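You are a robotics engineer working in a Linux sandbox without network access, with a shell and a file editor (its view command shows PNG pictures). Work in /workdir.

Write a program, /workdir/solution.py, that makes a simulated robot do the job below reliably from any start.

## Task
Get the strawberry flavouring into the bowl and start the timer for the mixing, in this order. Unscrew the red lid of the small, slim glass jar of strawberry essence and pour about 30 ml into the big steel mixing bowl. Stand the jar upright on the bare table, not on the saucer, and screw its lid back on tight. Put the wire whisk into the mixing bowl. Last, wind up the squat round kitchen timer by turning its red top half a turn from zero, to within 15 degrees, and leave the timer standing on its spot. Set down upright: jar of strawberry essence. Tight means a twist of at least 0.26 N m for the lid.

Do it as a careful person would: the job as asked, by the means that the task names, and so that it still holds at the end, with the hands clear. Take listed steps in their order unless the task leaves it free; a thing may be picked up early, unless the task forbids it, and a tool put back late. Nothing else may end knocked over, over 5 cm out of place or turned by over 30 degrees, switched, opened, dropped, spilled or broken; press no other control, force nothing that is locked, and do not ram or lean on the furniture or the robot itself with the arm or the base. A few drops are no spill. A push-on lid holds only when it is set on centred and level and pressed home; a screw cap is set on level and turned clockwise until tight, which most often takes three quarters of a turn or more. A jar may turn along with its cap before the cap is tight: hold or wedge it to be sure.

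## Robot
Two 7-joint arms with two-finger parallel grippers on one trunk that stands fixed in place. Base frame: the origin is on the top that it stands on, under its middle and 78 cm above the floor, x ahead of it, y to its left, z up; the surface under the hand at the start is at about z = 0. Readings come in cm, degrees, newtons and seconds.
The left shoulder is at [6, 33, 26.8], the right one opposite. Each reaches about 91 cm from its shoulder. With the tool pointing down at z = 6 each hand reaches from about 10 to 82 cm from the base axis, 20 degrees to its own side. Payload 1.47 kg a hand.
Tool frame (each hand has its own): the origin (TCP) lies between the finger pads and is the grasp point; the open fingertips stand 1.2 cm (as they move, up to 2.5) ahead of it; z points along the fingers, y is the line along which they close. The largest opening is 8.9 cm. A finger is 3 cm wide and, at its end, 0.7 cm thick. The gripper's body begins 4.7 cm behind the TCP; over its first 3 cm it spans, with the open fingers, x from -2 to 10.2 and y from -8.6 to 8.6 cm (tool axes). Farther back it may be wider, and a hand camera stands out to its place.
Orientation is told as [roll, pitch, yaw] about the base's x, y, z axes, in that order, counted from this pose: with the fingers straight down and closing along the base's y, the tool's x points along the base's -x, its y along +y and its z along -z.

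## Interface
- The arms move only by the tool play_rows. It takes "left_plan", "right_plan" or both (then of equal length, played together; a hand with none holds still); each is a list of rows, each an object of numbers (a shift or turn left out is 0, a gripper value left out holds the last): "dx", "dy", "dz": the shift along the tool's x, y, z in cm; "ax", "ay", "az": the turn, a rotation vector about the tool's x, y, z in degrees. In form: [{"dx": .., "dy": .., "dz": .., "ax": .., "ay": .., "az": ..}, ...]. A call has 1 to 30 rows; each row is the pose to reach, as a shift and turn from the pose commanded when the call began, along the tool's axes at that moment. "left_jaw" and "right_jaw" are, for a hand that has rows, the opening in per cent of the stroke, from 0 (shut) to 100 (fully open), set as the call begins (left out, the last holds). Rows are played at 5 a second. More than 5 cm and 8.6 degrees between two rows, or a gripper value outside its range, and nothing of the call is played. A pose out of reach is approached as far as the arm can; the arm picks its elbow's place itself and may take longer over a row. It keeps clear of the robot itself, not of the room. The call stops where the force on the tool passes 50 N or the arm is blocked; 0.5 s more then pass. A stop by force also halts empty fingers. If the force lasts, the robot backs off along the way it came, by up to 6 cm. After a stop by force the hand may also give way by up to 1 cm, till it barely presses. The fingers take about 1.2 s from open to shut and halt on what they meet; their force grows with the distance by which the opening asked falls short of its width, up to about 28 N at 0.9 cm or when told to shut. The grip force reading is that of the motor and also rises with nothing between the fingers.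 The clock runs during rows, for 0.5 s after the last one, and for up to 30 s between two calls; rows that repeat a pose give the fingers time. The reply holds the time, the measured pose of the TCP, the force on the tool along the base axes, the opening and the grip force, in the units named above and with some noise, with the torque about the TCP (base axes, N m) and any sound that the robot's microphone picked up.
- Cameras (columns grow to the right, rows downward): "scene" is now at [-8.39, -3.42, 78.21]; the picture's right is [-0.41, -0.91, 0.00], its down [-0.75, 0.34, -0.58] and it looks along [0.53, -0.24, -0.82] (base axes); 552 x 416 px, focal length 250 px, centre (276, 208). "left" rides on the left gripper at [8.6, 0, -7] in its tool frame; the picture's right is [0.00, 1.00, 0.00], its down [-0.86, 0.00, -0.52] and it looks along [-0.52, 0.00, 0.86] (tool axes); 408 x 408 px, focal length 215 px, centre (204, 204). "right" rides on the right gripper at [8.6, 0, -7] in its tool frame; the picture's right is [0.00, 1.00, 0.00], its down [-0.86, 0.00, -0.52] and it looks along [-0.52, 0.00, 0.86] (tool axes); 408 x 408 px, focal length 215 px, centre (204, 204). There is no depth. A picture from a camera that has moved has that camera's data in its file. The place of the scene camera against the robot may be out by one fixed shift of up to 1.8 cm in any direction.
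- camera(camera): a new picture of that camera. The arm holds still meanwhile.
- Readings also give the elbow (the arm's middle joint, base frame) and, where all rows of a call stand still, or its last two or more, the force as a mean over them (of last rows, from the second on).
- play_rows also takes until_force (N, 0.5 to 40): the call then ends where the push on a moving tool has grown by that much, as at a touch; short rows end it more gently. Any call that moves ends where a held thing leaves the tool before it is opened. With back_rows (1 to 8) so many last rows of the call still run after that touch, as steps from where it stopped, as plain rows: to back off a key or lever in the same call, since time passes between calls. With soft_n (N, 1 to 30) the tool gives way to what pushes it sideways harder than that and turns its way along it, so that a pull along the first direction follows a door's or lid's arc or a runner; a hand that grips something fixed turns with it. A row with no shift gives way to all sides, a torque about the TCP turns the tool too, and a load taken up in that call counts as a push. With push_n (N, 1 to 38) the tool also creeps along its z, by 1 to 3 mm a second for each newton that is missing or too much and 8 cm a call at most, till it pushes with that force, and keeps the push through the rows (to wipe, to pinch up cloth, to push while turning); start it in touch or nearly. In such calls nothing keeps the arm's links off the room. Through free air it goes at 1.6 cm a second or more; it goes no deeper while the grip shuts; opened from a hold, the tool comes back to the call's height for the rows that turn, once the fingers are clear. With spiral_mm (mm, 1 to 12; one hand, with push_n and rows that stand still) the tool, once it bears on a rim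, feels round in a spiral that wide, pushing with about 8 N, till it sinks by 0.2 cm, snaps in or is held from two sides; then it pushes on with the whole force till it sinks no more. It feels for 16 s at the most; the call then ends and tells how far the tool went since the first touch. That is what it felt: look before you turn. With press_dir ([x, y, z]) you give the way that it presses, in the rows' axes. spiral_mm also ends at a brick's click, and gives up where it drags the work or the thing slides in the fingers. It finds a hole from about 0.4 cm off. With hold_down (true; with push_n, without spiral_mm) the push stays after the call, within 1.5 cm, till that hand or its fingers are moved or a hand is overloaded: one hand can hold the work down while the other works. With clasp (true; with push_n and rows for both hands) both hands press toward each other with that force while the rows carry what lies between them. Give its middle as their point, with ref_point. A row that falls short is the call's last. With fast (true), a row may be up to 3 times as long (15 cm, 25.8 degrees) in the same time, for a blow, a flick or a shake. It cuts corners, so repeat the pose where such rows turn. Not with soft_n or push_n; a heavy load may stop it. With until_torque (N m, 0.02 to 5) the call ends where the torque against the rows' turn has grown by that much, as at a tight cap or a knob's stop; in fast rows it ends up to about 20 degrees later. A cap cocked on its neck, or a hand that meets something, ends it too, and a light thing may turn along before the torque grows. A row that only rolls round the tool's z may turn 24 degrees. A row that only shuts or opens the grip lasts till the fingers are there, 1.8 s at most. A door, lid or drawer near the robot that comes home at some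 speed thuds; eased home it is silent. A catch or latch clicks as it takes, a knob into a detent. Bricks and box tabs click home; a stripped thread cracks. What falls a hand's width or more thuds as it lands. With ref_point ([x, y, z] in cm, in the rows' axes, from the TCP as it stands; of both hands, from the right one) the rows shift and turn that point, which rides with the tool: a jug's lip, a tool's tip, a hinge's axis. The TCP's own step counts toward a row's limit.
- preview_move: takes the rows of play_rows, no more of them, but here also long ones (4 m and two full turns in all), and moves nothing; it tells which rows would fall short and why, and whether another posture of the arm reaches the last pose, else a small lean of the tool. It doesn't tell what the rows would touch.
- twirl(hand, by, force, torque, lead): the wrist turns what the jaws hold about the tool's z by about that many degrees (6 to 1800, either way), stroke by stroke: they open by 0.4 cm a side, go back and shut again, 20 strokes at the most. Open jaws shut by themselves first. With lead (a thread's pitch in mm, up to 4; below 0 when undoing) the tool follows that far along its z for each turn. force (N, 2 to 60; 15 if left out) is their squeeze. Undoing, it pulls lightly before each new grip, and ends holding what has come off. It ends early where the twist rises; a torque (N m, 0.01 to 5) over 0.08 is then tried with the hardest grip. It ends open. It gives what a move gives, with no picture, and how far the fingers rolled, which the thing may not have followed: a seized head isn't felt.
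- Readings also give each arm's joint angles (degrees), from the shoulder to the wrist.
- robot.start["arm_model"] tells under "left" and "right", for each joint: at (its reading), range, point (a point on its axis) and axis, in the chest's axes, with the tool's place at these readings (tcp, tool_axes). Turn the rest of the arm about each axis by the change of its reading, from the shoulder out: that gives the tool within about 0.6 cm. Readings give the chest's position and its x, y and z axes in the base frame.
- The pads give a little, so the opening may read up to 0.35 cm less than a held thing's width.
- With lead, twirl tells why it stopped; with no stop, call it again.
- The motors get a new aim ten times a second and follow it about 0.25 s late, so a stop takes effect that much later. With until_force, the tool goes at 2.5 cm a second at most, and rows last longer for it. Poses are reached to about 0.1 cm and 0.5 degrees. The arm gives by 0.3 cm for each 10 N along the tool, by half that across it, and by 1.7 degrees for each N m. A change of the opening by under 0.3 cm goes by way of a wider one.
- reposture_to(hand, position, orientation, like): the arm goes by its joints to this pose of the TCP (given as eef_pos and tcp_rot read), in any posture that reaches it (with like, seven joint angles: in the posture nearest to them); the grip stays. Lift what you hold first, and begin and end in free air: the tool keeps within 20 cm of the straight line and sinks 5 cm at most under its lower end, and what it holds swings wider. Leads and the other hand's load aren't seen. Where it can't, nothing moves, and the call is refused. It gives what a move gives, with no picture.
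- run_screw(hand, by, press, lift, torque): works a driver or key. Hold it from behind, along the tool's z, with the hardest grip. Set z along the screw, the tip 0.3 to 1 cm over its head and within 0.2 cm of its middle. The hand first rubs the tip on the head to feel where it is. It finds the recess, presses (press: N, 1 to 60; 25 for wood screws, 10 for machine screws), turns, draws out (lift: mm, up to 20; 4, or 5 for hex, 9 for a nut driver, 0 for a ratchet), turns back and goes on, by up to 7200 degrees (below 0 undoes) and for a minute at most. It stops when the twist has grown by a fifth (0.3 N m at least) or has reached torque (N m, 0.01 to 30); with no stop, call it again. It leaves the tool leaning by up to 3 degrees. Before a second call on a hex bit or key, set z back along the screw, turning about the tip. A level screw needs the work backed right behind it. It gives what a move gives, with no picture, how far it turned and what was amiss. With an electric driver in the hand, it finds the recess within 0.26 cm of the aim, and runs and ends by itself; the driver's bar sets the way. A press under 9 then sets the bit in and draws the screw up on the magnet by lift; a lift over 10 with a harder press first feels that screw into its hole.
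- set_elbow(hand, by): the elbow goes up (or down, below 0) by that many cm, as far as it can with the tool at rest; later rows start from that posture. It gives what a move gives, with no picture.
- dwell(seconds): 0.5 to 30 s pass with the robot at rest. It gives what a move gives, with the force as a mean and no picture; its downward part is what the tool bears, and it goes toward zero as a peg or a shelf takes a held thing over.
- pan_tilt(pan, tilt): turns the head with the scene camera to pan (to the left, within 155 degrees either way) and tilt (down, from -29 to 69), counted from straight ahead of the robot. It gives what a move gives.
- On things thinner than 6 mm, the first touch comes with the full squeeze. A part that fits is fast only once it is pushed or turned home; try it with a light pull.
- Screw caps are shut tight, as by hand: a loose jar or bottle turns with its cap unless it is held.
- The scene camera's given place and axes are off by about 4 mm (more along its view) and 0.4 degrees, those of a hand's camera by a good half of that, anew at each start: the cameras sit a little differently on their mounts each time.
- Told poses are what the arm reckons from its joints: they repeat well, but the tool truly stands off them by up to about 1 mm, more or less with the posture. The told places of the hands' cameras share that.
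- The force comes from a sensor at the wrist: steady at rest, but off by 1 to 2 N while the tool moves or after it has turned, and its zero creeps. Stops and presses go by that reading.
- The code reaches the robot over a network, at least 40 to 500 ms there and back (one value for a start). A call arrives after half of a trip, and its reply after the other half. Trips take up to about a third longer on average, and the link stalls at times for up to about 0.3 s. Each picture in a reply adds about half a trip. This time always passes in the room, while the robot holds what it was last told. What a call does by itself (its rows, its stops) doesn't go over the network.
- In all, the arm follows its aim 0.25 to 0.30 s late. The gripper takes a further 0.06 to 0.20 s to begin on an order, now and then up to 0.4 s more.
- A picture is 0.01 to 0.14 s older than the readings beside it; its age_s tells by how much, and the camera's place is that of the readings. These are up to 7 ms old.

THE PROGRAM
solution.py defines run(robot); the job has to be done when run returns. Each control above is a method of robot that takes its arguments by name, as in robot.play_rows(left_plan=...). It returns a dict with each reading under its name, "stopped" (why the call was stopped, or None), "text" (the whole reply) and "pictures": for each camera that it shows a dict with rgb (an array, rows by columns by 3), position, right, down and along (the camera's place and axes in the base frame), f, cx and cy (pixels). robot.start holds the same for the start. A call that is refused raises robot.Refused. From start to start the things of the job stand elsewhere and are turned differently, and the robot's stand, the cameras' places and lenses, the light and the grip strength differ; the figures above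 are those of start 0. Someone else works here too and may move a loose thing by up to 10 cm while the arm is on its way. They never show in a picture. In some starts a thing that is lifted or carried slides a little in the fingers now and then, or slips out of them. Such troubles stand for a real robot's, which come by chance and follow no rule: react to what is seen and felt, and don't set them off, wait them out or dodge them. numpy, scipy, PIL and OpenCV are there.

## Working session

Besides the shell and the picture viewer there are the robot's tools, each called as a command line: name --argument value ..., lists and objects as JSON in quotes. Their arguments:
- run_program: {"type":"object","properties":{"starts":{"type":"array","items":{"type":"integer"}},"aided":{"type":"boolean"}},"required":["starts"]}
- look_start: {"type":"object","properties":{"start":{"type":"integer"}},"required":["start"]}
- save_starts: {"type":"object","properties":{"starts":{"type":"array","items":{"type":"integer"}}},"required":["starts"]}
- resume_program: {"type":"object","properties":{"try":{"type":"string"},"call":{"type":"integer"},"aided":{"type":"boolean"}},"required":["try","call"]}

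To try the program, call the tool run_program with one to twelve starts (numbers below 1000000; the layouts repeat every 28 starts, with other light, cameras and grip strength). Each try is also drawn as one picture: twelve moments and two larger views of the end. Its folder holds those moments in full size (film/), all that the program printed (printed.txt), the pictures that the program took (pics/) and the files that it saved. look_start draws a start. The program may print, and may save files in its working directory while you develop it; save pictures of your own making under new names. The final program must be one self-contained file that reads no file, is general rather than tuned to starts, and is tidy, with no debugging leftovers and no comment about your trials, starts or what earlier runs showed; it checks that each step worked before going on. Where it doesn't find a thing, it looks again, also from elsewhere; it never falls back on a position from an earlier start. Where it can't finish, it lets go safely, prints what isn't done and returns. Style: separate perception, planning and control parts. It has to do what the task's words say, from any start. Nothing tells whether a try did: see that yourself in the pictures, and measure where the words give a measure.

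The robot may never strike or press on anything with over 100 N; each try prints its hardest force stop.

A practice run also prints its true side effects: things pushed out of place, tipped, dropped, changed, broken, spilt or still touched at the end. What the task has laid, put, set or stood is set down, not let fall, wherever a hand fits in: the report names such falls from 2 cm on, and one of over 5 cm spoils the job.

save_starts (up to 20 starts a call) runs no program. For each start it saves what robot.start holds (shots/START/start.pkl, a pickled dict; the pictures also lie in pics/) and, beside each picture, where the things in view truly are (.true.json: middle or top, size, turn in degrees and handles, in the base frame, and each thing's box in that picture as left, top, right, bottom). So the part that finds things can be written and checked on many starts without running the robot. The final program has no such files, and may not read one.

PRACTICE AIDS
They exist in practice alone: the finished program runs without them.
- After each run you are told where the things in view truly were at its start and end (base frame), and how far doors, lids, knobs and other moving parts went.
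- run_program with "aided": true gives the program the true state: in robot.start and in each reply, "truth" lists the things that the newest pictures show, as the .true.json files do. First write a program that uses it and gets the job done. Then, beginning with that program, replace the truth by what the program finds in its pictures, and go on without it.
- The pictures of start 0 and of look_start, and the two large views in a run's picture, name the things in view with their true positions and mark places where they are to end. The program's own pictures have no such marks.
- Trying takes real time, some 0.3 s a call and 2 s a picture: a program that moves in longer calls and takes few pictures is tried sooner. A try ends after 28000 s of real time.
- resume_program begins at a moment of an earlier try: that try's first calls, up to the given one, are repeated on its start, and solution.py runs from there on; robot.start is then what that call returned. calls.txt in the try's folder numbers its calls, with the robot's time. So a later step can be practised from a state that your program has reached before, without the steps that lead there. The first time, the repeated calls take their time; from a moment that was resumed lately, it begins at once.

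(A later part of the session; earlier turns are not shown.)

```bash
cd /workdir/dev; wc -l src/*; cat src/50_plan.py
```

```text
   23 src/00_head.py
    7 src/01_dev.py
   15 src/05_things.py
   97 src/10_geometry.py
  139 src/20_body.py
  358 src/30_view.py
   99 src/40_table.py
  303 src/50_plan.py
  192 src/60_arm.py
  573 src/70_job.py
 1806 total

# ---------------------------------------------------------------- planning

TRAVEL_HEIGHT, HOVER_HEIGHT = 34.0, 21.0
LID_OPENING, TIMER_OPENING, JAR_OPENING, LYING_OPENING, WHISK_OPENING = 5.2, 7.6, 7.2, 6.4, 3.3
LID_GRIP, TIMER_GRIP = 0.9, 0.1             # the TCP's height over the top that it grips
HOLD_HEIGHT, HOLD_DIP, HOLD_DEPTH, HOLD_BACK = 5.0, 12.0, 0.8, 3.0
POUR_TILT, POUR_HEIGHT = 84.5, 18.5         # at this tilt the slim jar gives off 30 ml and stops by itself
JAR_LIFT, LID_LIFT = 17.5, 4.5
CARRY_HEIGHT, WHISK_SLOPE = 24.0, 33.0
SHARED_AREA = (14.0, 56.0, -34.0, 16.0)     # x and y limits of what both hands reach
LID_AREA = (12.0, 52.0, -36.0, 6.0)         # and of what the right hand reaches beside the holding arm
PARKED = np.array([75.0, -52, -46, 115, -36, 104, 32])  # an idle arm: high on its own side, elbow and shoulder out

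Roll = namedtuple("Roll", "first last posture")         # yaws of a hand that points down; first to last is clockwise
Hold = namedtuple("Hold", "spot bearing posture")
RaisePlan = namedtuple("RaisePlan", "hand lean posture stand")
WhiskPlan = namedtuple("WhiskPlan", "hand dip posture bearing")


def doorway(linkage, pose):
    """The pose at travelling height from which a low pose is entered."""
    p = at(pose.p, max(pose.p[2], TRAVEL_HEIGHT))
    wrist = p - 25 * pose.R[:, 2] - linkage.shoulder
    excess = math.hypot(wrist[0], wrist[1]) - math.sqrt(max(62.0 ** 2 - wrist[2] ** 2, 0.0))
    return Pose(p - heading(azimuth(wrist)) * max(excess, 0.0), pose.R)


def strayed(planned, pose):
    """Whether a pose is too far from the one that a plan was made for."""
    return gap(planned.p, pose.p) > 3.0 or norm(rotvec(planned.R.T @ pose.R)) > 15


def parked_balls(linkage):
    """A parked arm, with the margin that the robot keeps round it."""
    return linkage.balls(PARKED, FULL_OPENING) + [0, 0, 0, 2.2]


def room(balls, posts, bodies):
    """The smallest gap from balls to the posts and to other balls."""
    return min(post_gap(balls, posts), ball_gap(balls, bodies))


def plan_roll(linkage, point, opening, posts, bodies, spans, need=1.0):
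    """The first of the spans through which a hand that points down at this point can roll freely, or None."""
    outward = azimuth(point - linkage.shoulder) + 180
    postures = linkage.postures(Pose(point, downward(outward)))
    ladder = [Pose(at(point, z), downward(outward)) for z in np.linspace(point[2], HOVER_HEIGHT, 3)]
    track = linkage.follow(ladder, postures[0]) if postures else None
    if track is None:
        return None
    rolls = np.arange(linkage.low[6] + 15, linkage.high[6] - 15, 5.0)
    gaps = np.array([min(room(linkage.balls(np.r_[q[:6], roll], opening), posts, bodies) for q in track)
                     for roll in rolls])
    for span in spans:
        n = span // 5
        worst = np.array([gaps[i:i + n + 1].min() for i in range(len(rolls) - n)])
        middles = rolls[:len(worst)] + span / 2
        i = np.argmax(np.minimum(worst, 3.5) - 0.002 * np.abs(middles))
        if worst[i] >= need:
            yaw = outward + linkage.sense * (middles[i] - track[0][6])
            note("roll", point, span, yaw, float(worst[i]))  # DEV
            return Roll(yaw + span / 2, yaw - span / 2, np.r_[track[-1][:6], middles[i] + linkage.sense * span / 2])
    return None


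def holding_pose(spot, bearing, back=0.0):
    """The hand round the body of a jar that stands on this spot, or drawn back from there."""
    R = sideways(bearing, HOLD_DIP)
    return Pose(at(spot, HOLD_HEIGHT) - HOLD_DEPTH * R[:, 2] - back * heading(bearing), R)


def holding_room(spot, bearing, posts):
    hand = hand_balls(JAR_OPENING)
    return min(post_gap(placed(hand, holding_pose(spot, bearing, back)), posts) for back in (0, HOLD_BACK))


def carrying_way(start, end, posts):
    """Places of the jar's foot on the straight way between two spots, just above whatever is under it."""
    way = np.linspace(at(start, 0), at(end, 0), 2 + int(gap(start, end)))
    near = norm(way[:, None, :2] - posts[:, :2], axis=-1) < posts[:, 2] + JAR_RADIUS + 2.5
    return way + UP * (1.2 + (near * posts[:, 3]).max(axis=1, keepdims=True))


def holding_choices(table, holder, turner, bearings):
    """Spots and bearings for holding the jar with room round the hand, the best first."""
    posts, spots = table.obstacles("jar"), sheet(SHARED_AREA, 0.0, 1.5).reshape(-1, 3)
    spots = spots[within(spots, TABLE, [(table.timer, 11), (table.saucer, 11.5), (table.bowl, BOWL_RADIUS + 6),
                                        (table.whisk[0], 12), (turner.shoulder, 24)])]
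    known, choices = table.posts("jar"), []
    for spot in spots:
        if post_gap(np.array([[*spot, JAR_RADIUS]]), posts) < 2.5:
            continue
        nearby = posts[norm(posts[:, :2] - spot[:2], axis=1) < 40 + posts[:, 2]]
        cost = (0.04 * gap(spot, table.jar) + 0.25 * carrying_way(table.jar, spot, known)[:, 2].max()
                + 0.15 * max(0, 31 - gap(spot, turner.shoulder)) + 0.3 * max(0, 14 - gap(spot, table.timer)))
        for bearing in bearings:
            if 28 < gap(spot - 25 * heading(bearing), holder.shoulder) < 57:
                free = holding_room(spot, bearing, nearby)
                if free > 0.8:
                    choices.append((cost - min(free, 3.5), spot, bearing))
    return [choice[1:] for choice in sorted(choices, key=lambda choice: choice[0])]


def descent(linkage, entry, waypoints, opening, posts, bodies):
    """The posture at the entry and the arm's balls at the end of a way that it has room for, or None."""
    for posture in linkage.postures(entry)[:1]:
        track = linkage.follow(between(entry, waypoints, 6, 10), posture)
        balls = linkage.balls(track[-1], opening) if track else None
        if track and room(balls, posts, bodies) > 0.8:
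            return posture, balls
    return None


def holds(table, holder, turner, bearings):
    """The ways for an arm to hold the jar from the side on a bare spot, each with the balls of that arm."""
    posts = table.obstacles("jar")
    for spot, bearing in holding_choices(table, holder, turner, bearings)[:150]:
        back = holding_pose(spot, bearing, HOLD_BACK)
        way = descent(holder, shifted(back, HOVER_HEIGHT * UP), [back, holding_pose(spot, bearing)],
                      2 * JAR_RADIUS, posts, trunk_balls())
        if way:
            yield Hold(spot, bearing, way[0]), way[1]


def plan_hold(table, holder, turner):
    """A bare spot on which one hand can hold the jar from the side while the other works its lid from above."""
    best, span = None, 0
    for rank, (hold, balls) in enumerate(holds(table, holder, turner, range(-180, -89, 10))):
        roll = plan_lid_roll(table, "jar", turner, balls, at(hold.spot, CAPPED_HEIGHT))
        if roll and roll.first - roll.last > span:
            best, span = hold, roll.first - roll.last
        if span >= (50 if rank < 20 else 30):
            break
    if best: note("hold", best.spot, best.bearing, rank, span, float(holding_room(*best[:2], table.obstacles("jar"))))  # DEV
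    return best


def lying_grasp(toppled, lean):
    """The hand from above on the body of the lying jar, placed on it as a hand that holds it upright."""
    middle, bearing = toppled
    R = sideways(bearing, 90 + lean)
    return Pose(middle + (HOLD_HEIGHT - CAPPED_HEIGHT / 2) * heading(bearing) - HOLD_DEPTH * R[:, 2], R)


def plan_raise(table, linkages):
    """Which hand picks up the toppled jar, with what lean, and where it stands it; or None."""
    for lean in (HOLD_DIP, HOLD_DIP - 8):
        grasp = lying_grasp(table.toppled, lean)
        for hand, other in (HANDS, HANDS[::-1]):
            bodies = np.vstack([parked_balls(linkages[other]), trunk_balls()])
            way = descent(linkages[hand], Pose(at(grasp.p, HOVER_HEIGHT), grasp.R), [grasp], LYING_OPENING,
                          table.posts("jar", "saucer"), bodies)
            stand = way and next(holds(table, linkages[hand], linkages[other], range(-180, 180, 20)), None)
            if stand:
                return RaisePlan(hand, lean, way[0], stand[0])
    return None


def plan_lid_roll(table, name, linkage, other_arm, top=None):
    """The roll for a hand on the lid, be that on the jar or laid aside; or None."""
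    point = (getattr(table, name) if top is None else top) + LID_GRIP * UP
    spans = (90, 75, 65, 55, 45, 35) if name == "jar" else (270, 180, 120, 90, 60, 35)
    posts = table.obstacles(name, "saucer" if table.floor(point) else name)
    return plan_roll(linkage, point, LID_OPENING, posts, np.vstack([other_arm, trunk_balls()]), spans)


def sweeping(start, first, end, last):
    """Poses of a hand that points down as it goes from place to place and from yaw to yaw."""
    return [Pose(place, downward(yaw)) for place, yaw in zip(np.linspace(start, end, 5), np.linspace(first, last, 5))]


def plan_lid_spot(table, linkage, start, joints, other_arm):
    """The way to above a spot for the lid, on the empty saucer or else on the bare table; or None."""
    posts, bodies = table.obstacles(), np.vstack([other_arm, trunk_balls()])
    spots = sheet(LID_AREA, 0.0, 3.0).reshape(-1, 3)
    spots = [spot for spot in spots[within(spots, TABLE, [(linkage.shoulder, 23), (table.jar, 10)])]
             if post_gap(np.array([[*spot, LID_RADIUS]]), posts) > 3.5]
    first = linkage.yaw(start, joints)
    for spot in [table.saucer] + sorted(spots, key=partial(gap, start.p))[:30]:
        roll = plan_lid_roll(table, "lid", linkage, other_arm, at(spot, table.floor(spot) + LID_HEIGHT))
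        if roll:
            last = np.clip(first, roll.last + 15, roll.first - 15)
            way = sweeping(start.p, first, at(spot, start.p[2]), last)
            track = linkage.follow(between(start, way, 4, 10), joints)
            if track and min(ball_gap(linkage.balls(q, LID_OPENING), bodies) for q in track) > 0.8:
                return way
    return None


def watching_pose(linkage, bowl):
    """The right hand beside and above the bowl, where its camera sees the rim and the floor."""
    return doorway(linkage, Pose(at(bowl, 38) + [-6, -20, 0], downward(75)))


def pouring_poses(bowl, bearing, tilts):
    """The holding hand as it tips the jar to its left, with the lip over the bowl and the foot above its rim."""
    upright = holding_pose(np.zeros(3), bearing)
    left = heading(bearing + 90)
    lip = JAR_HEIGHT * UP + MOUTH_RADIUS * left - upright.p
    poses = []
    for tilt in tilts:
        tip = turn(-tilt * heading(bearing))
        target = at(bowl, POUR_HEIGHT + max(0.0, 14 * math.cos(math.radians(tilt)) - 4)) - 2 * left
        poses.append(Pose(target - tip @ lip, tip @ upright.R))
    return poses


def plan_pour(table, linkage, start, joints, other_arm):
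    """The bearing of the hand for pouring: one that its joints allow, with the wrist on the near side; or None."""
    posts, bodies, choices = table.obstacles("jar", "bowl"), np.vstack([other_arm, trunk_balls()]), []
    for bearing in range(-120, -29, 5):
        track = linkage.follow(between(start, pouring_poses(table.bowl, bearing, (0, 35, 70, POUR_TILT + 3)), 6, 15),
                               joints)
        if track is not None:
            bend = min(q[5] for q in track)
            free = min(room(linkage.balls(q, 2 * JAR_RADIUS), posts, bodies) for q in track)
            if free > 2 and bend > 20:
                swing = max(-70 - bearing, 0.1 * (bearing + 70))
                choices.append((max(0, 50 - bend) + swing + 5 * max(0, 5 - free), bearing))
    note("pour", sorted(choices)[:2])  # DEV
    return min(choices)[1] if choices else None


def whisk_grasp(whisk, dip):
    """The hand on the rear half of the handle, its fingertips just clear of the table."""
    middle, axis = whisk
    R, lean = sideways(azimuth(axis), dip), math.radians(90 - dip)
    height = 0.3 + finger_reach(2 * HANDLE_RADIUS) * math.cos(lean) + 1.5 * math.sin(lean)
    handle = middle - 1.6 * axis
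    return Pose(handle - R[:, 2] * (height - handle[2]) / math.cos(lean), R)


def freer_side(pose, posts):
    """The unit vector to that side of the hand where it has more room."""
    hand, across = hand_balls(WHISK_OPENING), pose.R[:, 1]
    return max((across, -across), key=lambda side: post_gap(placed(hand, shifted(pose, 4 * side - 3 * UP)), posts))


def whisk_route(whisk, dip, bowl, bearing):
    """The hand's way with the whisk: off the table, over the bowl, head down, and onto the bowl's floor and rim."""
    grasp, (middle, axis) = whisk_grasp(whisk, dip), whisk
    drawn = shifted(grasp, 3 * UP - 4 * heading(azimuth(axis)))
    R = sideways(bearing, dip + WHISK_PITCH + WHISK_SLOPE)
    head = R @ grasp.R.T @ (middle + (WHISK_TIP - HEAD_RADIUS) * axis - grasp.p)
    resting = Pose(at(bowl, BOWL_FLOOR + HEAD_RADIUS) + 4.0 * heading(bearing) - head, R)
    over = at(resting.p, CARRY_HEIGHT)
    raised = Pose(at(drawn.p - 3 * heading(azimuth(axis)), CARRY_HEIGHT), drawn.R)
    return [drawn, raised, Pose(over, sideways(bearing, dip)), Pose(over, R), resting]


def whisk_in_bowl(bowl, bearing):
    axis = tilted(bearing, WHISK_SLOPE)
    return at(bowl, BOWL_FLOOR + HEAD_RADIUS) + 4.0 * heading(bearing) - (WHISK_TIP - HEAD_RADIUS) * axis, axis


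def whisk_cost(table, linkage, dip, posture, bearing, bodies):
    """How awkward it is to take the whisk to the bowl in this way, or None where it cannot be done."""
    grasp = whisk_grasp(table.whisk, dip)
    path = between(Pose(at(grasp.p, HOVER_HEIGHT), grasp.R),
                   [grasp] + whisk_route(table.whisk, dip, table.bowl, bearing), 9, 20)
    track = linkage.follow(path, posture)
    if track is None or min(q[5] for q in track) < 12:
        return None
    posts = table.posts("whisk", "bowl", "saucer")
    free = min(room(linkage.balls(q, WHISK_OPENING), posts, bodies) for q in track)
    stretch = max(norm(pose.p - 25 * pose.R[:, 2] - linkage.shoulder) for pose in path)
    handle = min(gap(ball, table.timer) for ball in whisk_balls(*whisk_in_bowl(table.bowl, bearing)))
    if free < 1.5:
        return None
    return (2 * max(0, stretch - 57) + 3 * max(0, 15 - handle) + 3 * max(0, 4 - free) + 0.1 * (90 - dip)
            + 0.03 * abs(wrap(bearing - azimuth(table.whisk[1]))))


def plan_whisk(table, linkages):
    """Which hand takes the whisk, how steeply, and which way its head will point in the bowl; or None."""
    choices = []
    for hand, other in (HANDS, HANDS[::-1]):
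        linkage, bodies = linkages[hand], np.vstack([parked_balls(linkages[other]), trunk_balls()])
        toward = azimuth(table.bowl - linkage.shoulder)
        for dip in (75, 65, 55, 47):
            grasp = whisk_grasp(table.whisk, dip)
            for posture in linkage.postures(Pose(at(grasp.p, HOVER_HEIGHT), grasp.R))[:1]:
                for bearing in toward + np.arange(-50, 51, 25):
                    cost = whisk_cost(table, linkage, dip, posture, bearing, bodies)
                    if cost is not None:
                        choices.append((cost, WhiskPlan(hand, dip, posture, bearing)))
    note("whisk plans", len(choices), min([c[0] for c in choices] + [99.0]))  # DEV
    return min(choices, key=lambda choice: choice[0])[1] if choices else None


def plan_timer(table, linkages):
    """The hand and the roll that wind the timer in the fewest strokes, or None."""
    point, posts = table.timer + TIMER_GRIP * UP, table.posts("timer")
    order = sorted((HANDS, HANDS[::-1]), key=lambda pair: abs(gap(point, linkages[pair[0]].shoulder) - 38))
    for span, need in ((185, 2.0), (95, 2.0), (65, 1.5), (50, 1.0), (35, 0.3), (25, 0.3), (25, -1.2)):
        for hand, other in order:
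            bodies = np.vstack([parked_balls(linkages[other]), trunk_balls()])
            roll = plan_roll(linkages[hand], point, TIMER_OPENING, posts, bodies, [span], need)
            if roll and gap(point, linkages[hand].shoulder) > 23:
                return hand, roll
    return None
```

```bash
cd /workdir/dev; cat src/70_job.py
```

```text
# ---------------------------------------------------------------- control: the job

STATIONS = [                          # where the hands look from
    {"left": ((22, 20, 38), downward(0)), "right": ((22, -20, 38), downward(0))},
    {"left": ((52, 14, 38), sideways(-10, 82)), "right": ((54, -18, 38), sideways(10, 82))},
    {"left": ((58, 20, 38), sideways(0, 68)), "right": ((44, -24, 38), sideways(50, 80))},
    {"left": ((36, 16, 38), downward(90)), "right": ((36, -16, 38), downward(-90))},
]
RINGS = {"jar": LID_RINGS, "lid": LID_RINGS, "timer": TIMER_RINGS}
ATTEMPTS = 7
SNUG, TIGHT_ENOUGH, TIGHT = 0.16, 0.3, 0.42     # twists on the lid
WINDING, WINDING_PUSH = 182.5, 12.0             # the push keeps the timer's base from turning along


def lower_jar(arm, hold):
    """Takes the held jar to its spot and sinks until it stands, however far it may have slid."""
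    pose = holding_pose(hold.spot, hold.bearing)
    arm.move(shifted(pose, JAR_LIFT * UP), shifted(pose, 6 * UP), step=2, angle=4, rest=2)
    if not arm.feel_down(8.0):
        raise Trouble("the jar did not meet the table")
    note("stood", arm.pose.p - pose.p)  # DEV


def release_jar(arm, hold):
    """Opens the holding hand, and draws it back from the jar and up."""
    back = holding_pose(hold.spot, hold.bearing, HOLD_BACK)
    arm.set_fingers(JAR_OPENING)
    arm.move(Pose(at(back.p, arm.aim.p[2]), back.R), step=1.0)
    arm.move(shifted(back, HOVER_HEIGHT * UP))


class Job:
    """The left hand holds the jar and pours, the right one turns the lid; either takes the whisk and the timer."""

    def __init__(self, robot):
        self.rig, self.table = Rig(robot), Table()
        self.arms = self.rig.arms
        self.holder, self.turner = self.arms["left"], self.arms["right"]
        self.linkages = {hand: arm.linkage for hand, arm in self.arms.items()}
        self.hold = self.roll = self.neck = None

    def insist(self, name, step):
        """Repeats a step that gives nothing, or loses its thing, until it has worked."""
        for _ in range(ATTEMPTS):
            try:
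                result = step()
                if result:
                    return result
            except Lost as loss:
                note("LOST", loss)  # DEV
                if not self.search(name):
                    raise Trouble(f"the {name} is not to be seen") from loss
        raise Trouble(f"{ATTEMPTS} attempts with the {name} did not work out")

    def give_up(self):
        """Sets down what the hands hold and takes them away."""
        steps = [self.turner.let_go, self.turner.park, self.holder.let_go]
        if self.holder.load and self.neck is not None and self.holder.aim.p[2] > BOWL_HEIGHT:
            steps.insert(2, partial(lower_jar, self.holder, self.hold))
        for step in steps:
            with contextlib.suppress(Trouble):
                step()

    # ------------------------------------------------ looking

    def look_from(self, station):
        """Views from the head and from the free hands, as far as these can get to the station."""
        free = [arm for arm in self.arms.values() if not arm.load]
        for arm in free:
            place, R = station[arm.hand]
            with contextlib.suppress(Trouble):
                arm.fly(Pose(np.array(place, float), R))
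        return [self.rig.look(camera) for camera in [arm.hand for arm in free] + ["scene"] * (station is STATIONS[0])]

    def survey(self):
        """Finds all things, from as many stations as it takes."""
        views = self.look_from(STATIONS[0])
        for station in STATIONS[1:]:
            views += self.look_from(station)
            if self.table.saucer is None:
                self.table.jar = None
            for name in self.table.missing():
                self.table.spot(name, views, FAR)
            if not self.table.missing():
                robot = [post(linkage.shoulder, 8, 0) for linkage in self.linkages.values()] + [post((0, 0), 6, 0)]
                self.table.clutter = find_clutter(views, np.vstack([self.table.posts(), robot]))
                return
        raise Trouble("not found: " + ", ".join(self.table.missing()))

    def search(self, name):
        """Looks all over the table for a thing that is not where it was, and tells whether it was seen."""
        for arm in self.arms.values():
            if not arm.load:
                arm.park()
        views = self.look_from(STATIONS[0])
        for station in STATIONS[1:]:
            views += self.look_from(station)
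            if name == "jar" and self.table.spot_toppled(views, FAR) or self.table.spot(name, views, FAR):
                return True
        return False

    def sight(self, arm, name):
        """The middle of a red top as the hand's camera sees it, or None."""
        view = arm.look()
        top = fit_red_top(view, getattr(self.table, name), RINGS[name])
        if top is None:
            rough = self.table.find(name, [view], getattr(self.table, name))
            if rough is not None:
                top = fit_red_top(view, at(rough, getattr(self.table, name)[2]), RINGS[name])
        return top

    def close_in(self, arm, name, roll, yaw, height, opening):
        """Lowers the open hand round a red top, and tells whether that was where the roll was planned for."""
        planned, sightings = getattr(self.table, name), {}
        above, span = at(planned, HOVER_HEIGHT), min(roll.first - roll.last, 90)
        arm.fly(Pose(above, downward(roll.first)), roll.posture, opening)
        for share in (0, 1, 0.5):
            if len(sightings) < 2:
                arm.swivel(roll.first - share * span, above)
                if (seen := self.sight(arm, name)) is not None:
                    sightings[arm.yaw] = seen
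        if len(sightings) < 2:
            raise Lost(f"the {name} is not where it was")
        top, bias = without_bias(list(sightings.values()), list(sightings))
        note("centred", name, top, bias)  # DEV
        self.table.put(name, top if norm(bias) < 1.0 else seen)
        if norm(bias) > 1.0 or gap(top, planned) > 1.5:
            return False
        arm.swivel(yaw, top + (height + 3) * UP)
        seen = self.sight(arm, name)
        if seen is not None: note("residual", float(gap(seen, top + turn(yaw * UP) @ bias)))  # DEV
        if seen is not None and gap(seen, top + turn(yaw * UP) @ bias) < 0.75:
            if not arm.attempt(Pose(top + height * UP, downward(yaw)), step=0.5, rest=2, until_force=6):
                return True
        arm.hover()
        return False

    def locate_bowl(self, *arms):
        """Finds the bowl anew from these hands and the head, and tells how far it is from its last place."""
        before = self.table.bowl
        views = [self.rig.look(camera) for camera in [arm.hand for arm in arms] + ["scene"]]
        if not (self.table.spot("bowl", views) or self.table.spot("bowl", views, FAR) or self.search("bowl")):
            raise Trouble("the bowl is not to be seen")
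        return gap(before, self.table.bowl)

    # ------------------------------------------------ holding the jar

    def find_hold(self):
        self.hold = plan_hold(self.table, self.holder.linkage, self.turner.linkage)
        if self.hold is None:
            raise Trouble("no bare spot with room to hold the jar")

    def raise_jar(self):
        """Stands the shut jar up if it has toppled, and tells whether it stands."""
        table = self.table
        if table.toppled is None:
            return True
        plan = plan_raise(table, self.linkages)
        if plan is None:
            raise Trouble("no room to pick up the toppled jar")
        note("raise", plan.hand, plan.lean, plan.stand[:2])  # DEV
        arm, planned = self.arms[plan.hand], lying_grasp(table.toppled, plan.lean)
        arm.other.park()
        arm.fly(Pose(at(planned.p, HOVER_HEIGHT), planned.R), plan.posture)
        if not table.spot_toppled([arm.look()]):
            raise Lost("the jar does not lie where it did")
        grasp = lying_grasp(table.toppled, plan.lean)
        if strayed(planned, grasp):
            return False
        arm.move(shifted(grasp, 6 * UP), rest=3, opening=LYING_OPENING)
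        arm.attempt(grasp, step=0.4, rest=1, until_force=5)
        note("lying grasp", arm.pose.p - grasp.p)  # DEV
        if arm.pose.p[2] > grasp.p[2] + 1.0 or not arm.grip(2 * JAR_RADIUS):
            arm.set_fingers(LYING_OPENING)
            arm.hover()
            return False
        arm.move(shifted(arm.aim, 6 * UP), step=1.0)
        arm.fly(shifted(holding_pose(*plan.stand[:2]), HOVER_HEIGHT * UP), plan.stand.posture, None)
        table.put("jar", plan.stand.spot)
        table.toppled = None
        lower_jar(arm, plan.stand)
        release_jar(arm, plan.stand)
        return self.jar_stands(arm)

    def jar_stands(self, arm):
        seen = self.sight(arm, "jar")
        if seen is None:
            raise Lost("the jar is not seen standing")
        self.table.put("jar", seen)
        return True

    def move_jar(self):
        """Takes the jar by its lid to a bare spot where it can be held from the side."""
        table = self.table
        for arm in (self.turner, self.holder):
            roll = plan_lid_roll(table, "jar", arm.linkage, parked_balls(arm.other.linkage))
            if roll and gap(table.jar, arm.linkage.shoulder) > 21:
                break
        else:
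            raise Trouble("no room to take the jar by its lid")
        arm.other.park()
        reached = self.close_in(arm, "jar", roll, roll.last, LID_GRIP - 0.2, LID_OPENING + 1)
        table.refresh([arm.look(), self.rig.look("scene")], "saucer", "timer", "bowl")
        if not reached:
            return False
        self.find_hold()
        carried = arm.grip(2 * LID_RADIUS)
        if carried:
            way = carrying_way(table.jar, self.hold.spot, table.posts("jar")) + (CAPPED_HEIGHT + LID_GRIP) * UP
            arm.move(*[Pose(place, arm.aim.R) for place in way], step=1.2, rest=1)
            carried = arm.feel_down(arm.aim.p[2] - CAPPED_HEIGHT + 0.2) and arm.holds(2 * LID_RADIUS)
            table.put("jar", self.hold.spot)
        arm.set_fingers(LID_OPENING + 1)
        arm.hover()
        return carried

    def hold_jar(self):
        """Takes the shut jar by its body."""
        arm, (spot, bearing, posture) = self.holder, self.hold
        back = holding_pose(spot, bearing, HOLD_BACK)
        self.turner.park()
        arm.fly(shifted(back, HOVER_HEIGHT * UP), posture, JAR_OPENING)
        for height in (9.0, 0.0):
            stopped = arm.attempt(shifted(back, height * UP), rest=1, until_force=None if height else 8)
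            seen = self.sight(arm, "jar")
            if stopped or seen is None or gap(seen, spot) > 1.2:
                break
        else:
            if self.clasp_jar():
                return True
        release_jar(arm, self.hold)
        if seen is not None:
            self.table.put("jar", seen)
        return False

    def clasp_jar(self):
        stopped = self.holder.attempt(holding_pose(self.hold.spot, self.hold.bearing), step=0.5, rest=2, until_force=8)
        return not stopped and self.holder.grip(2 * JAR_RADIUS)

    def regrip_jar(self):
        """Lets the open jar stand by itself and takes it anew, so that it is upright and at its place in the hand."""
        for _ in range(3):
            self.holder.set_fingers(JAR_OPENING)
            if not self.clasp_jar():
                raise Trouble("the open jar does not stand between the fingers")
            mouth = fit_neck(self.holder.look(), self.neck, self.hold.spot)
            self.table.put("jar", self.hold.spot if mouth is None else mouth)
            if gap(self.table.jar, self.hold.spot) < 0.8:
                return
            self.hold = self.hold._replace(spot=at(mouth, 0.0))

    # ------------------------------------------------ the lid

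    def lid_is_on(self):
        share = lid_share(self.holder.look(), self.table.jar)
        note("lid on", share)  # DEV
        return share > 0.4

    def plan_turning(self):
        self.roll = plan_lid_roll(self.table, "jar", self.turner.linkage, self.holder.balls())
        if self.roll is None:
            raise Trouble("no room to turn the lid")
        return self.roll

    def reach_lid(self):
        roll = self.plan_turning()
        return self.close_in(self.turner, "jar", roll, roll.last, LID_GRIP, LID_OPENING)

    def regrip_lid(self, point, yaw):
        arm = self.turner
        arm.set_fingers(LID_OPENING)
        arm.swivel(yaw, point)
        if not arm.grip(2 * LID_RADIUS):
            raise Trouble(f"the fingers shut to {arm.opening:.1f} cm instead of on the lid")

    def unscrew(self):
        """Turns the lid stroke by stroke, until a light pull finds it free, and lifts it off."""
        arm, (first, last, _), point = self.turner, self.roll, self.table.jar + LID_GRIP * UP
        for turned in np.arange(first - last, 900, first - last):
            self.regrip_lid(point, last)
            stroke = rolling(point, last, first, 5, THREAD_PITCH)
            if arm.play(stroke + stroke[-1:] * 2):
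                raise Trouble("the lid would not turn")
            point, slack = stroke[-1].p, arm.force[2]
            if turned > 180:
                arm.move(shifted(stroke[-1], 0.4 * UP), step=0.15, rest=3)
                note("pull", float(turned), float(arm.force[2] - slack))  # DEV
                if arm.force[2] > slack - 2.5 and not arm.attempt(shifted(stroke[-1], 2 * UP), step=0.3, until_force=8):
                    arm.move(shifted(stroke[-1], LID_LIFT * UP), step=1.0)
                    return
                arm.move(stroke[-1])
        raise Trouble("the lid does not come off")

    def lay_lid(self):
        arm = self.turner
        way = plan_lid_spot(self.table, arm.linkage, arm.aim, arm.joints, self.holder.balls())
        if way is None:
            raise Trouble("no free spot for the lid")
        spot, R = way[-1]
        arm.move(*way, Pose(at(spot, LID_HEIGHT + LID_GRIP + 2.5), R), step=1.5, rest=1)
        arm.feel_down(3.0)
        arm.set_fingers(LID_OPENING + 1)
        self.table.put("lid", spot)

    def take_lid_off(self):
        """Unscrews the lid and lays it aside. One that has fallen is looked for when it is needed."""
        self.insist("jar", self.reach_lid)
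        with contextlib.suppress(Slipped):
            self.unscrew()
            self.lay_lid()
        self.turner.hover()
        return not self.lid_is_on()

    def take_lid(self):
        """Picks the lid up, with the hand turned as nearly as it can be as it will be over the jar."""
        arm, goal = self.turner, self.plan_turning()
        if self.table.lid is None:
            raise Lost("the lid has fallen")
        roll = plan_lid_roll(self.table, "lid", arm.linkage, self.holder.balls())
        if roll is None:
            raise Trouble("no room to pick up the lid")
        if not self.close_in(arm, "lid", roll, np.clip(goal.first, roll.last, roll.first), LID_GRIP, LID_OPENING + 1):
            return False
        if arm.grip(2 * LID_RADIUS):
            self.table.lid = None
            return True
        arm.let_go()
        return False

    def seat_lid(self):
        """Carries the lid to the jar and feels it down over the neck."""
        arm, seat = self.turner, self.table.jar + (LOOSE_LID + LID_GRIP) * UP
        yaw = np.clip(arm.yaw, self.roll.last, self.roll.first)
        arm.move(*sweeping(at(arm.aim.p, seat[2] + LID_LIFT), arm.yaw, seat + LID_LIFT * UP, yaw), step=1.5)
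        for width in (0.4, 0.7, 1.0):
            arm.move(Pose(seat + 2.6 * UP, downward(yaw)), step=1.0, rest=2)
            arm.feel_down(3.2, 4.0)
            note("seat", arm.pose.p - seat)  # DEV
            if arm.pose.p[2] > seat[2] + 0.4:
                arm.feel_round(width)
                note("spiral", arm.pose.p - seat)  # DEV
            if arm.pose.p[2] < seat[2] + 0.5:
                arm.set_fingers(LID_OPENING + 1)
                return
        arm.move(Pose(seat + LID_LIFT * UP, downward(yaw)))
        self.lay_lid()

    def set_lid_on(self):
        self.insist("lid", self.take_lid)
        with contextlib.suppress(Slipped):
            self.seat_lid()
        self.turner.hover()
        if self.lid_is_on():
            return True
        self.regrip_jar()
        return False

    def tighten(self, point):
        """Turns the snug lid on in small steps, and tells the greatest twist that it took."""
        arm, twist = self.turner, 0.0
        self.regrip_lid(point, self.roll.first)
        slack = arm.twist
        for pose in rolling(point, self.roll.first, self.roll.last, 3):
            if twist < TIGHT:
                arm.move(pose, rest=1)
                twist = max(twist, arm.twist - slack)
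        note("tight", float(twist))  # DEV
        return twist

    def screw(self):
        """Screws the loose lid on, and tells whether it got tight. One that binds early is cocked."""
        arm, (first, last, _), turned = self.turner, self.roll, 0.0
        while turned < 720:
            point = self.table.jar + UP * (LID_GRIP + LOOSE_LID - THREAD_PITCH * turned / 360)
            self.regrip_lid(point, first)
            bound = arm.play(rolling(point - 0.12 * UP, first, last, 4, THREAD_PITCH), until_torque=SNUG)
            turned += max(first - arm.yaw, 20.0)
            note("screw", float(turned), bool(bound))  # DEV
            if bound and turned < 120:
                return False
            if bound and self.tighten(point) > TIGHT_ENOUGH:
                return True
        return False

    def screw_lid_on(self):
        if not self.set_lid_on():
            return False
        self.insist("jar", self.reach_lid)
        tight = self.screw()
        self.turner.set_fingers(LID_OPENING)
        self.turner.hover()
        if not tight:
            self.insist("jar", self.take_lid_off)
        return tight

    # ------------------------------------------------ the essence

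    def open_jar(self):
        self.insist("jar", lambda: self.raise_jar() and self.move_jar() and self.hold_jar())
        self.insist("jar", self.take_lid_off)
        self.neck = neck_patterns(self.holder.look(), at(self.table.jar, JAR_HEIGHT)[None])[0]

    def lift_jar(self):
        """Lifts the open jar, and tells whether its body is still in the fingers."""
        arm, raised = self.holder, shifted(holding_pose(self.hold.spot, self.hold.bearing), JAR_LIFT * UP)
        with contextlib.suppress(Slipped):
            if not arm.attempt(raised, step=1.0, rest=1) and arm.holds(2 * JAR_RADIUS):
                return True
            arm.feel_down(JAR_LIFT + 1)
        self.regrip_jar()
        return False

    def tip_jar(self):
        """Pours, once the bowl is seen under the jar, and tells whether the essence is seen in the bowl."""
        arm, bowl = self.holder, self.table.bowl
        bearing = plan_pour(self.table, arm.linkage, arm.aim, arm.joints, self.turner.balls())
        if bearing is None:
            raise Trouble("the bowl is out of reach for pouring")
        arm.move(*pouring_poses(bowl, bearing, [0]), step=2, angle=4, rest=3)
        if self.locate_bowl(arm, self.turner) > 2.0:
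            return False
        note("puddle before", puddle_share(self.rig.look("right"), self.table.bowl))  # DEV
        tilts = [*range(5, 70, 5), *np.linspace(70, POUR_TILT, 16)]
        stopped = arm.play(pouring_poses(bowl, bearing, tilts))
        if not stopped:
            self.rig.call("dwell", seconds=5.0)
        arm.move(*pouring_poses(bowl, bearing, (70, 50, 25, 0) if not stopped else [0]), step=2, angle=6, rest=10)
        share = puddle_share(self.rig.look(self.turner.hand), self.table.bowl)
        note("puddle", share)  # DEV
        return not stopped and share > 0.2

    def pour(self):
        self.turner.fly(watching_pose(self.turner.linkage, self.table.bowl))
        self.locate_bowl(self.turner)
        self.insist("jar", self.lift_jar)
        try:
            if not any(self.tip_jar() for _ in range(3)):
                raise Trouble("no essence is seen in the bowl")
        except Slipped as slip:
            raise Trouble("the open jar fell out of the hand") from slip

    def stand_jar(self):
        table = self.table
        table.refresh([self.rig.look(camera) for camera in (self.turner.hand, "scene")], "timer")
        if holding_room(self.hold.spot, self.hold.bearing, table.posts("jar")) < 0.3:
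            self.find_hold()
        with contextlib.suppress(Slipped):
            lower_jar(self.holder, self.hold)
        self.regrip_jar()

    def close_jar(self):
        self.insist("lid", self.screw_lid_on)
        self.turner.park()
        release_jar(self.holder, self.hold)
        if self.sight(self.holder, "jar") is None:
            if not self.search("jar"):
                raise Trouble("the shut jar is not to be seen")
            self.insist("jar", self.raise_jar)

    # ------------------------------------------------ the whisk

    def straddle_whisk(self, arm, dip):
        """Lowers the fingers beside the handle. Where a neighbour stops them, they nudge the whisk away from it."""
        table = self.table
        away = freer_side(arm.aim, table.obstacles("whisk"))
        for nudge in (0.45, 0.9, 0.9, 0.0):
            if not arm.attempt(whisk_grasp(table.whisk, dip), step=0.4, rest=1, until_force=5):
                return True
            note("nudge", away, float(arm.pose.p[2]))  # DEV
            arm.move(shifted(arm.aim, nudge * away + 0.1 * UP), step=0.3, rest=1)
            table.whisk = table.whisk[0] + nudge * away, table.whisk[1]
        return False

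    def take_whisk(self):
        """Grips the whisk's handle and gives the plan for it, or None."""
        table = self.table
        plan = plan_whisk(table, self.linkages)
        if plan is None:
            raise Trouble("neither hand can take the whisk to the bowl")
        note("whisk plan", plan.hand, plan.dip, float(plan.bearing))  # DEV
        arm, planned = self.arms[plan.hand], whisk_grasp(table.whisk, plan.dip)
        arm.other.park()
        arm.fly(Pose(at(planned.p, HOVER_HEIGHT), planned.R), plan.posture)
        for height in (11.0, 6.0):
            if not table.spot("whisk", [arm.look()]):
                raise Lost("the whisk is not where it was")
            grasp = whisk_grasp(table.whisk, plan.dip)
            if strayed(planned, grasp):
                return None
            arm.move(Pose(at(grasp.p, height), grasp.R), rest=1, opening=FULL_OPENING if height > 6 else WHISK_OPENING)
        if self.straddle_whisk(arm, plan.dip) and arm.grip(2 * HANDLE_RADIUS):
            return plan
        arm.set_fingers(WHISK_OPENING)
        arm.hover()
        raise Lost("the fingers missed the whisk's handle")

    def carry_whisk(self):
        """Takes the whisk from the table and leaves it in the bowl, its handle on the rim."""
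        table, plan = self.table, self.take_whisk()
        if plan is None:
            return False
        arm = self.arms[plan.hand]
        route = whisk_route(table.whisk, plan.dip, table.bowl, plan.bearing)
        arm.move(route[0], step=1.0)
        arm.move(*route[1:3], step=2.0, angle=4, rest=3)
        self.locate_bowl(arm)
        route = whisk_route(table.whisk, plan.dip, table.bowl, plan.bearing)
        with contextlib.suppress(Slipped):
            arm.move(*route[2:4], shifted(route[4], 4.5 * UP), step=1.5, angle=4, rest=1)
            arm.feel_down(6.0, 2.0)
            note("whisk down", arm.pose.p - route[4].p)  # DEV
        arm.set_fingers(3.6)
        arm.move(shifted(arm.aim, -7 * arm.aim.R[:, 2]), step=1.0)
        table.whisk = whisk_in_bowl(table.bowl, plan.bearing)
        for pose in (shifted(route[2], 4 * UP), shifted(arm.aim, 6 * UP)):
            arm.move(pose, opening=FULL_OPENING, rest=2)
            if shows_whisk(arm.look(), *table.whisk):
                return True
        return not self.search("whisk")

    def place_whisk(self):
        self.insist("whisk", self.carry_whisk)

    # ------------------------------------------------ the timer

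    def reach_timer(self):
        plan = plan_timer(self.table, self.linkages)
        if plan is None:
            raise Trouble("no room to take the timer")
        arm, roll = self.arms[plan[0]], plan[1]
        arm.other.park()
        return (arm, roll) if self.close_in(arm, "timer", roll, roll.first, TIMER_GRIP, TIMER_OPENING) else None

    def wind_timer(self):
        """Turns the top clockwise in as few strokes as there is room for, counting by the hand's measured roll."""
        arm, (first, last, _) = self.insist("timer", self.reach_timer)
        point, left = self.table.timer + TIMER_GRIP * UP, WINDING
        while left > 4:
            arm.swivel(first, point)
            if not arm.grip(2 * TIMER_RADIUS):
                raise Trouble(f"the fingers shut to {arm.opening:.1f} cm instead of on the timer")
            start = arm.yaw
            arm.press(WINDING_PUSH)
            stroke = rolling(arm.aim.p, first, start - left / math.ceil((left - 1) / (first - last)), 7.5)
            arm.play(stroke + stroke[-1:] * 2)
            arm.move(Pose(point, arm.aim.R))
            if start - arm.yaw < 2 or not arm.holds(2 * TIMER_RADIUS):
                raise Trouble("the timer's top does not turn")
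            left -= start - arm.yaw
            note("wound", float(WINDING - left))  # DEV
            arm.set_fingers(TIMER_OPENING)
        arm.hover()
        seen = self.sight(arm, "timer")
        arm.rise()
        if seen is None or gap(seen, point) > 3.0:
            raise Trouble("the timer is not seen standing on its spot")


def run(robot):
    job = Job(robot)
    steps = [("find the things", job.survey), ("unscrew the lid", job.open_jar), ("pour the essence", job.pour),
             ("stand the jar", job.stand_jar), ("screw the lid on", job.close_jar),
             ("put the whisk into the bowl", job.place_whisk), ("wind the timer", job.wind_timer)]
    for done, (_, step) in enumerate(steps):
        try:
            note("STEP", _)  # DEV
            step()
        except Trouble as trouble:
            note("TROUBLE", trouble)  # DEV
            job.give_up()
            print(f"Stopped: {trouble}. Not done: " + "; ".join(name for name, _ in steps[done:]) + ".")
            return
```

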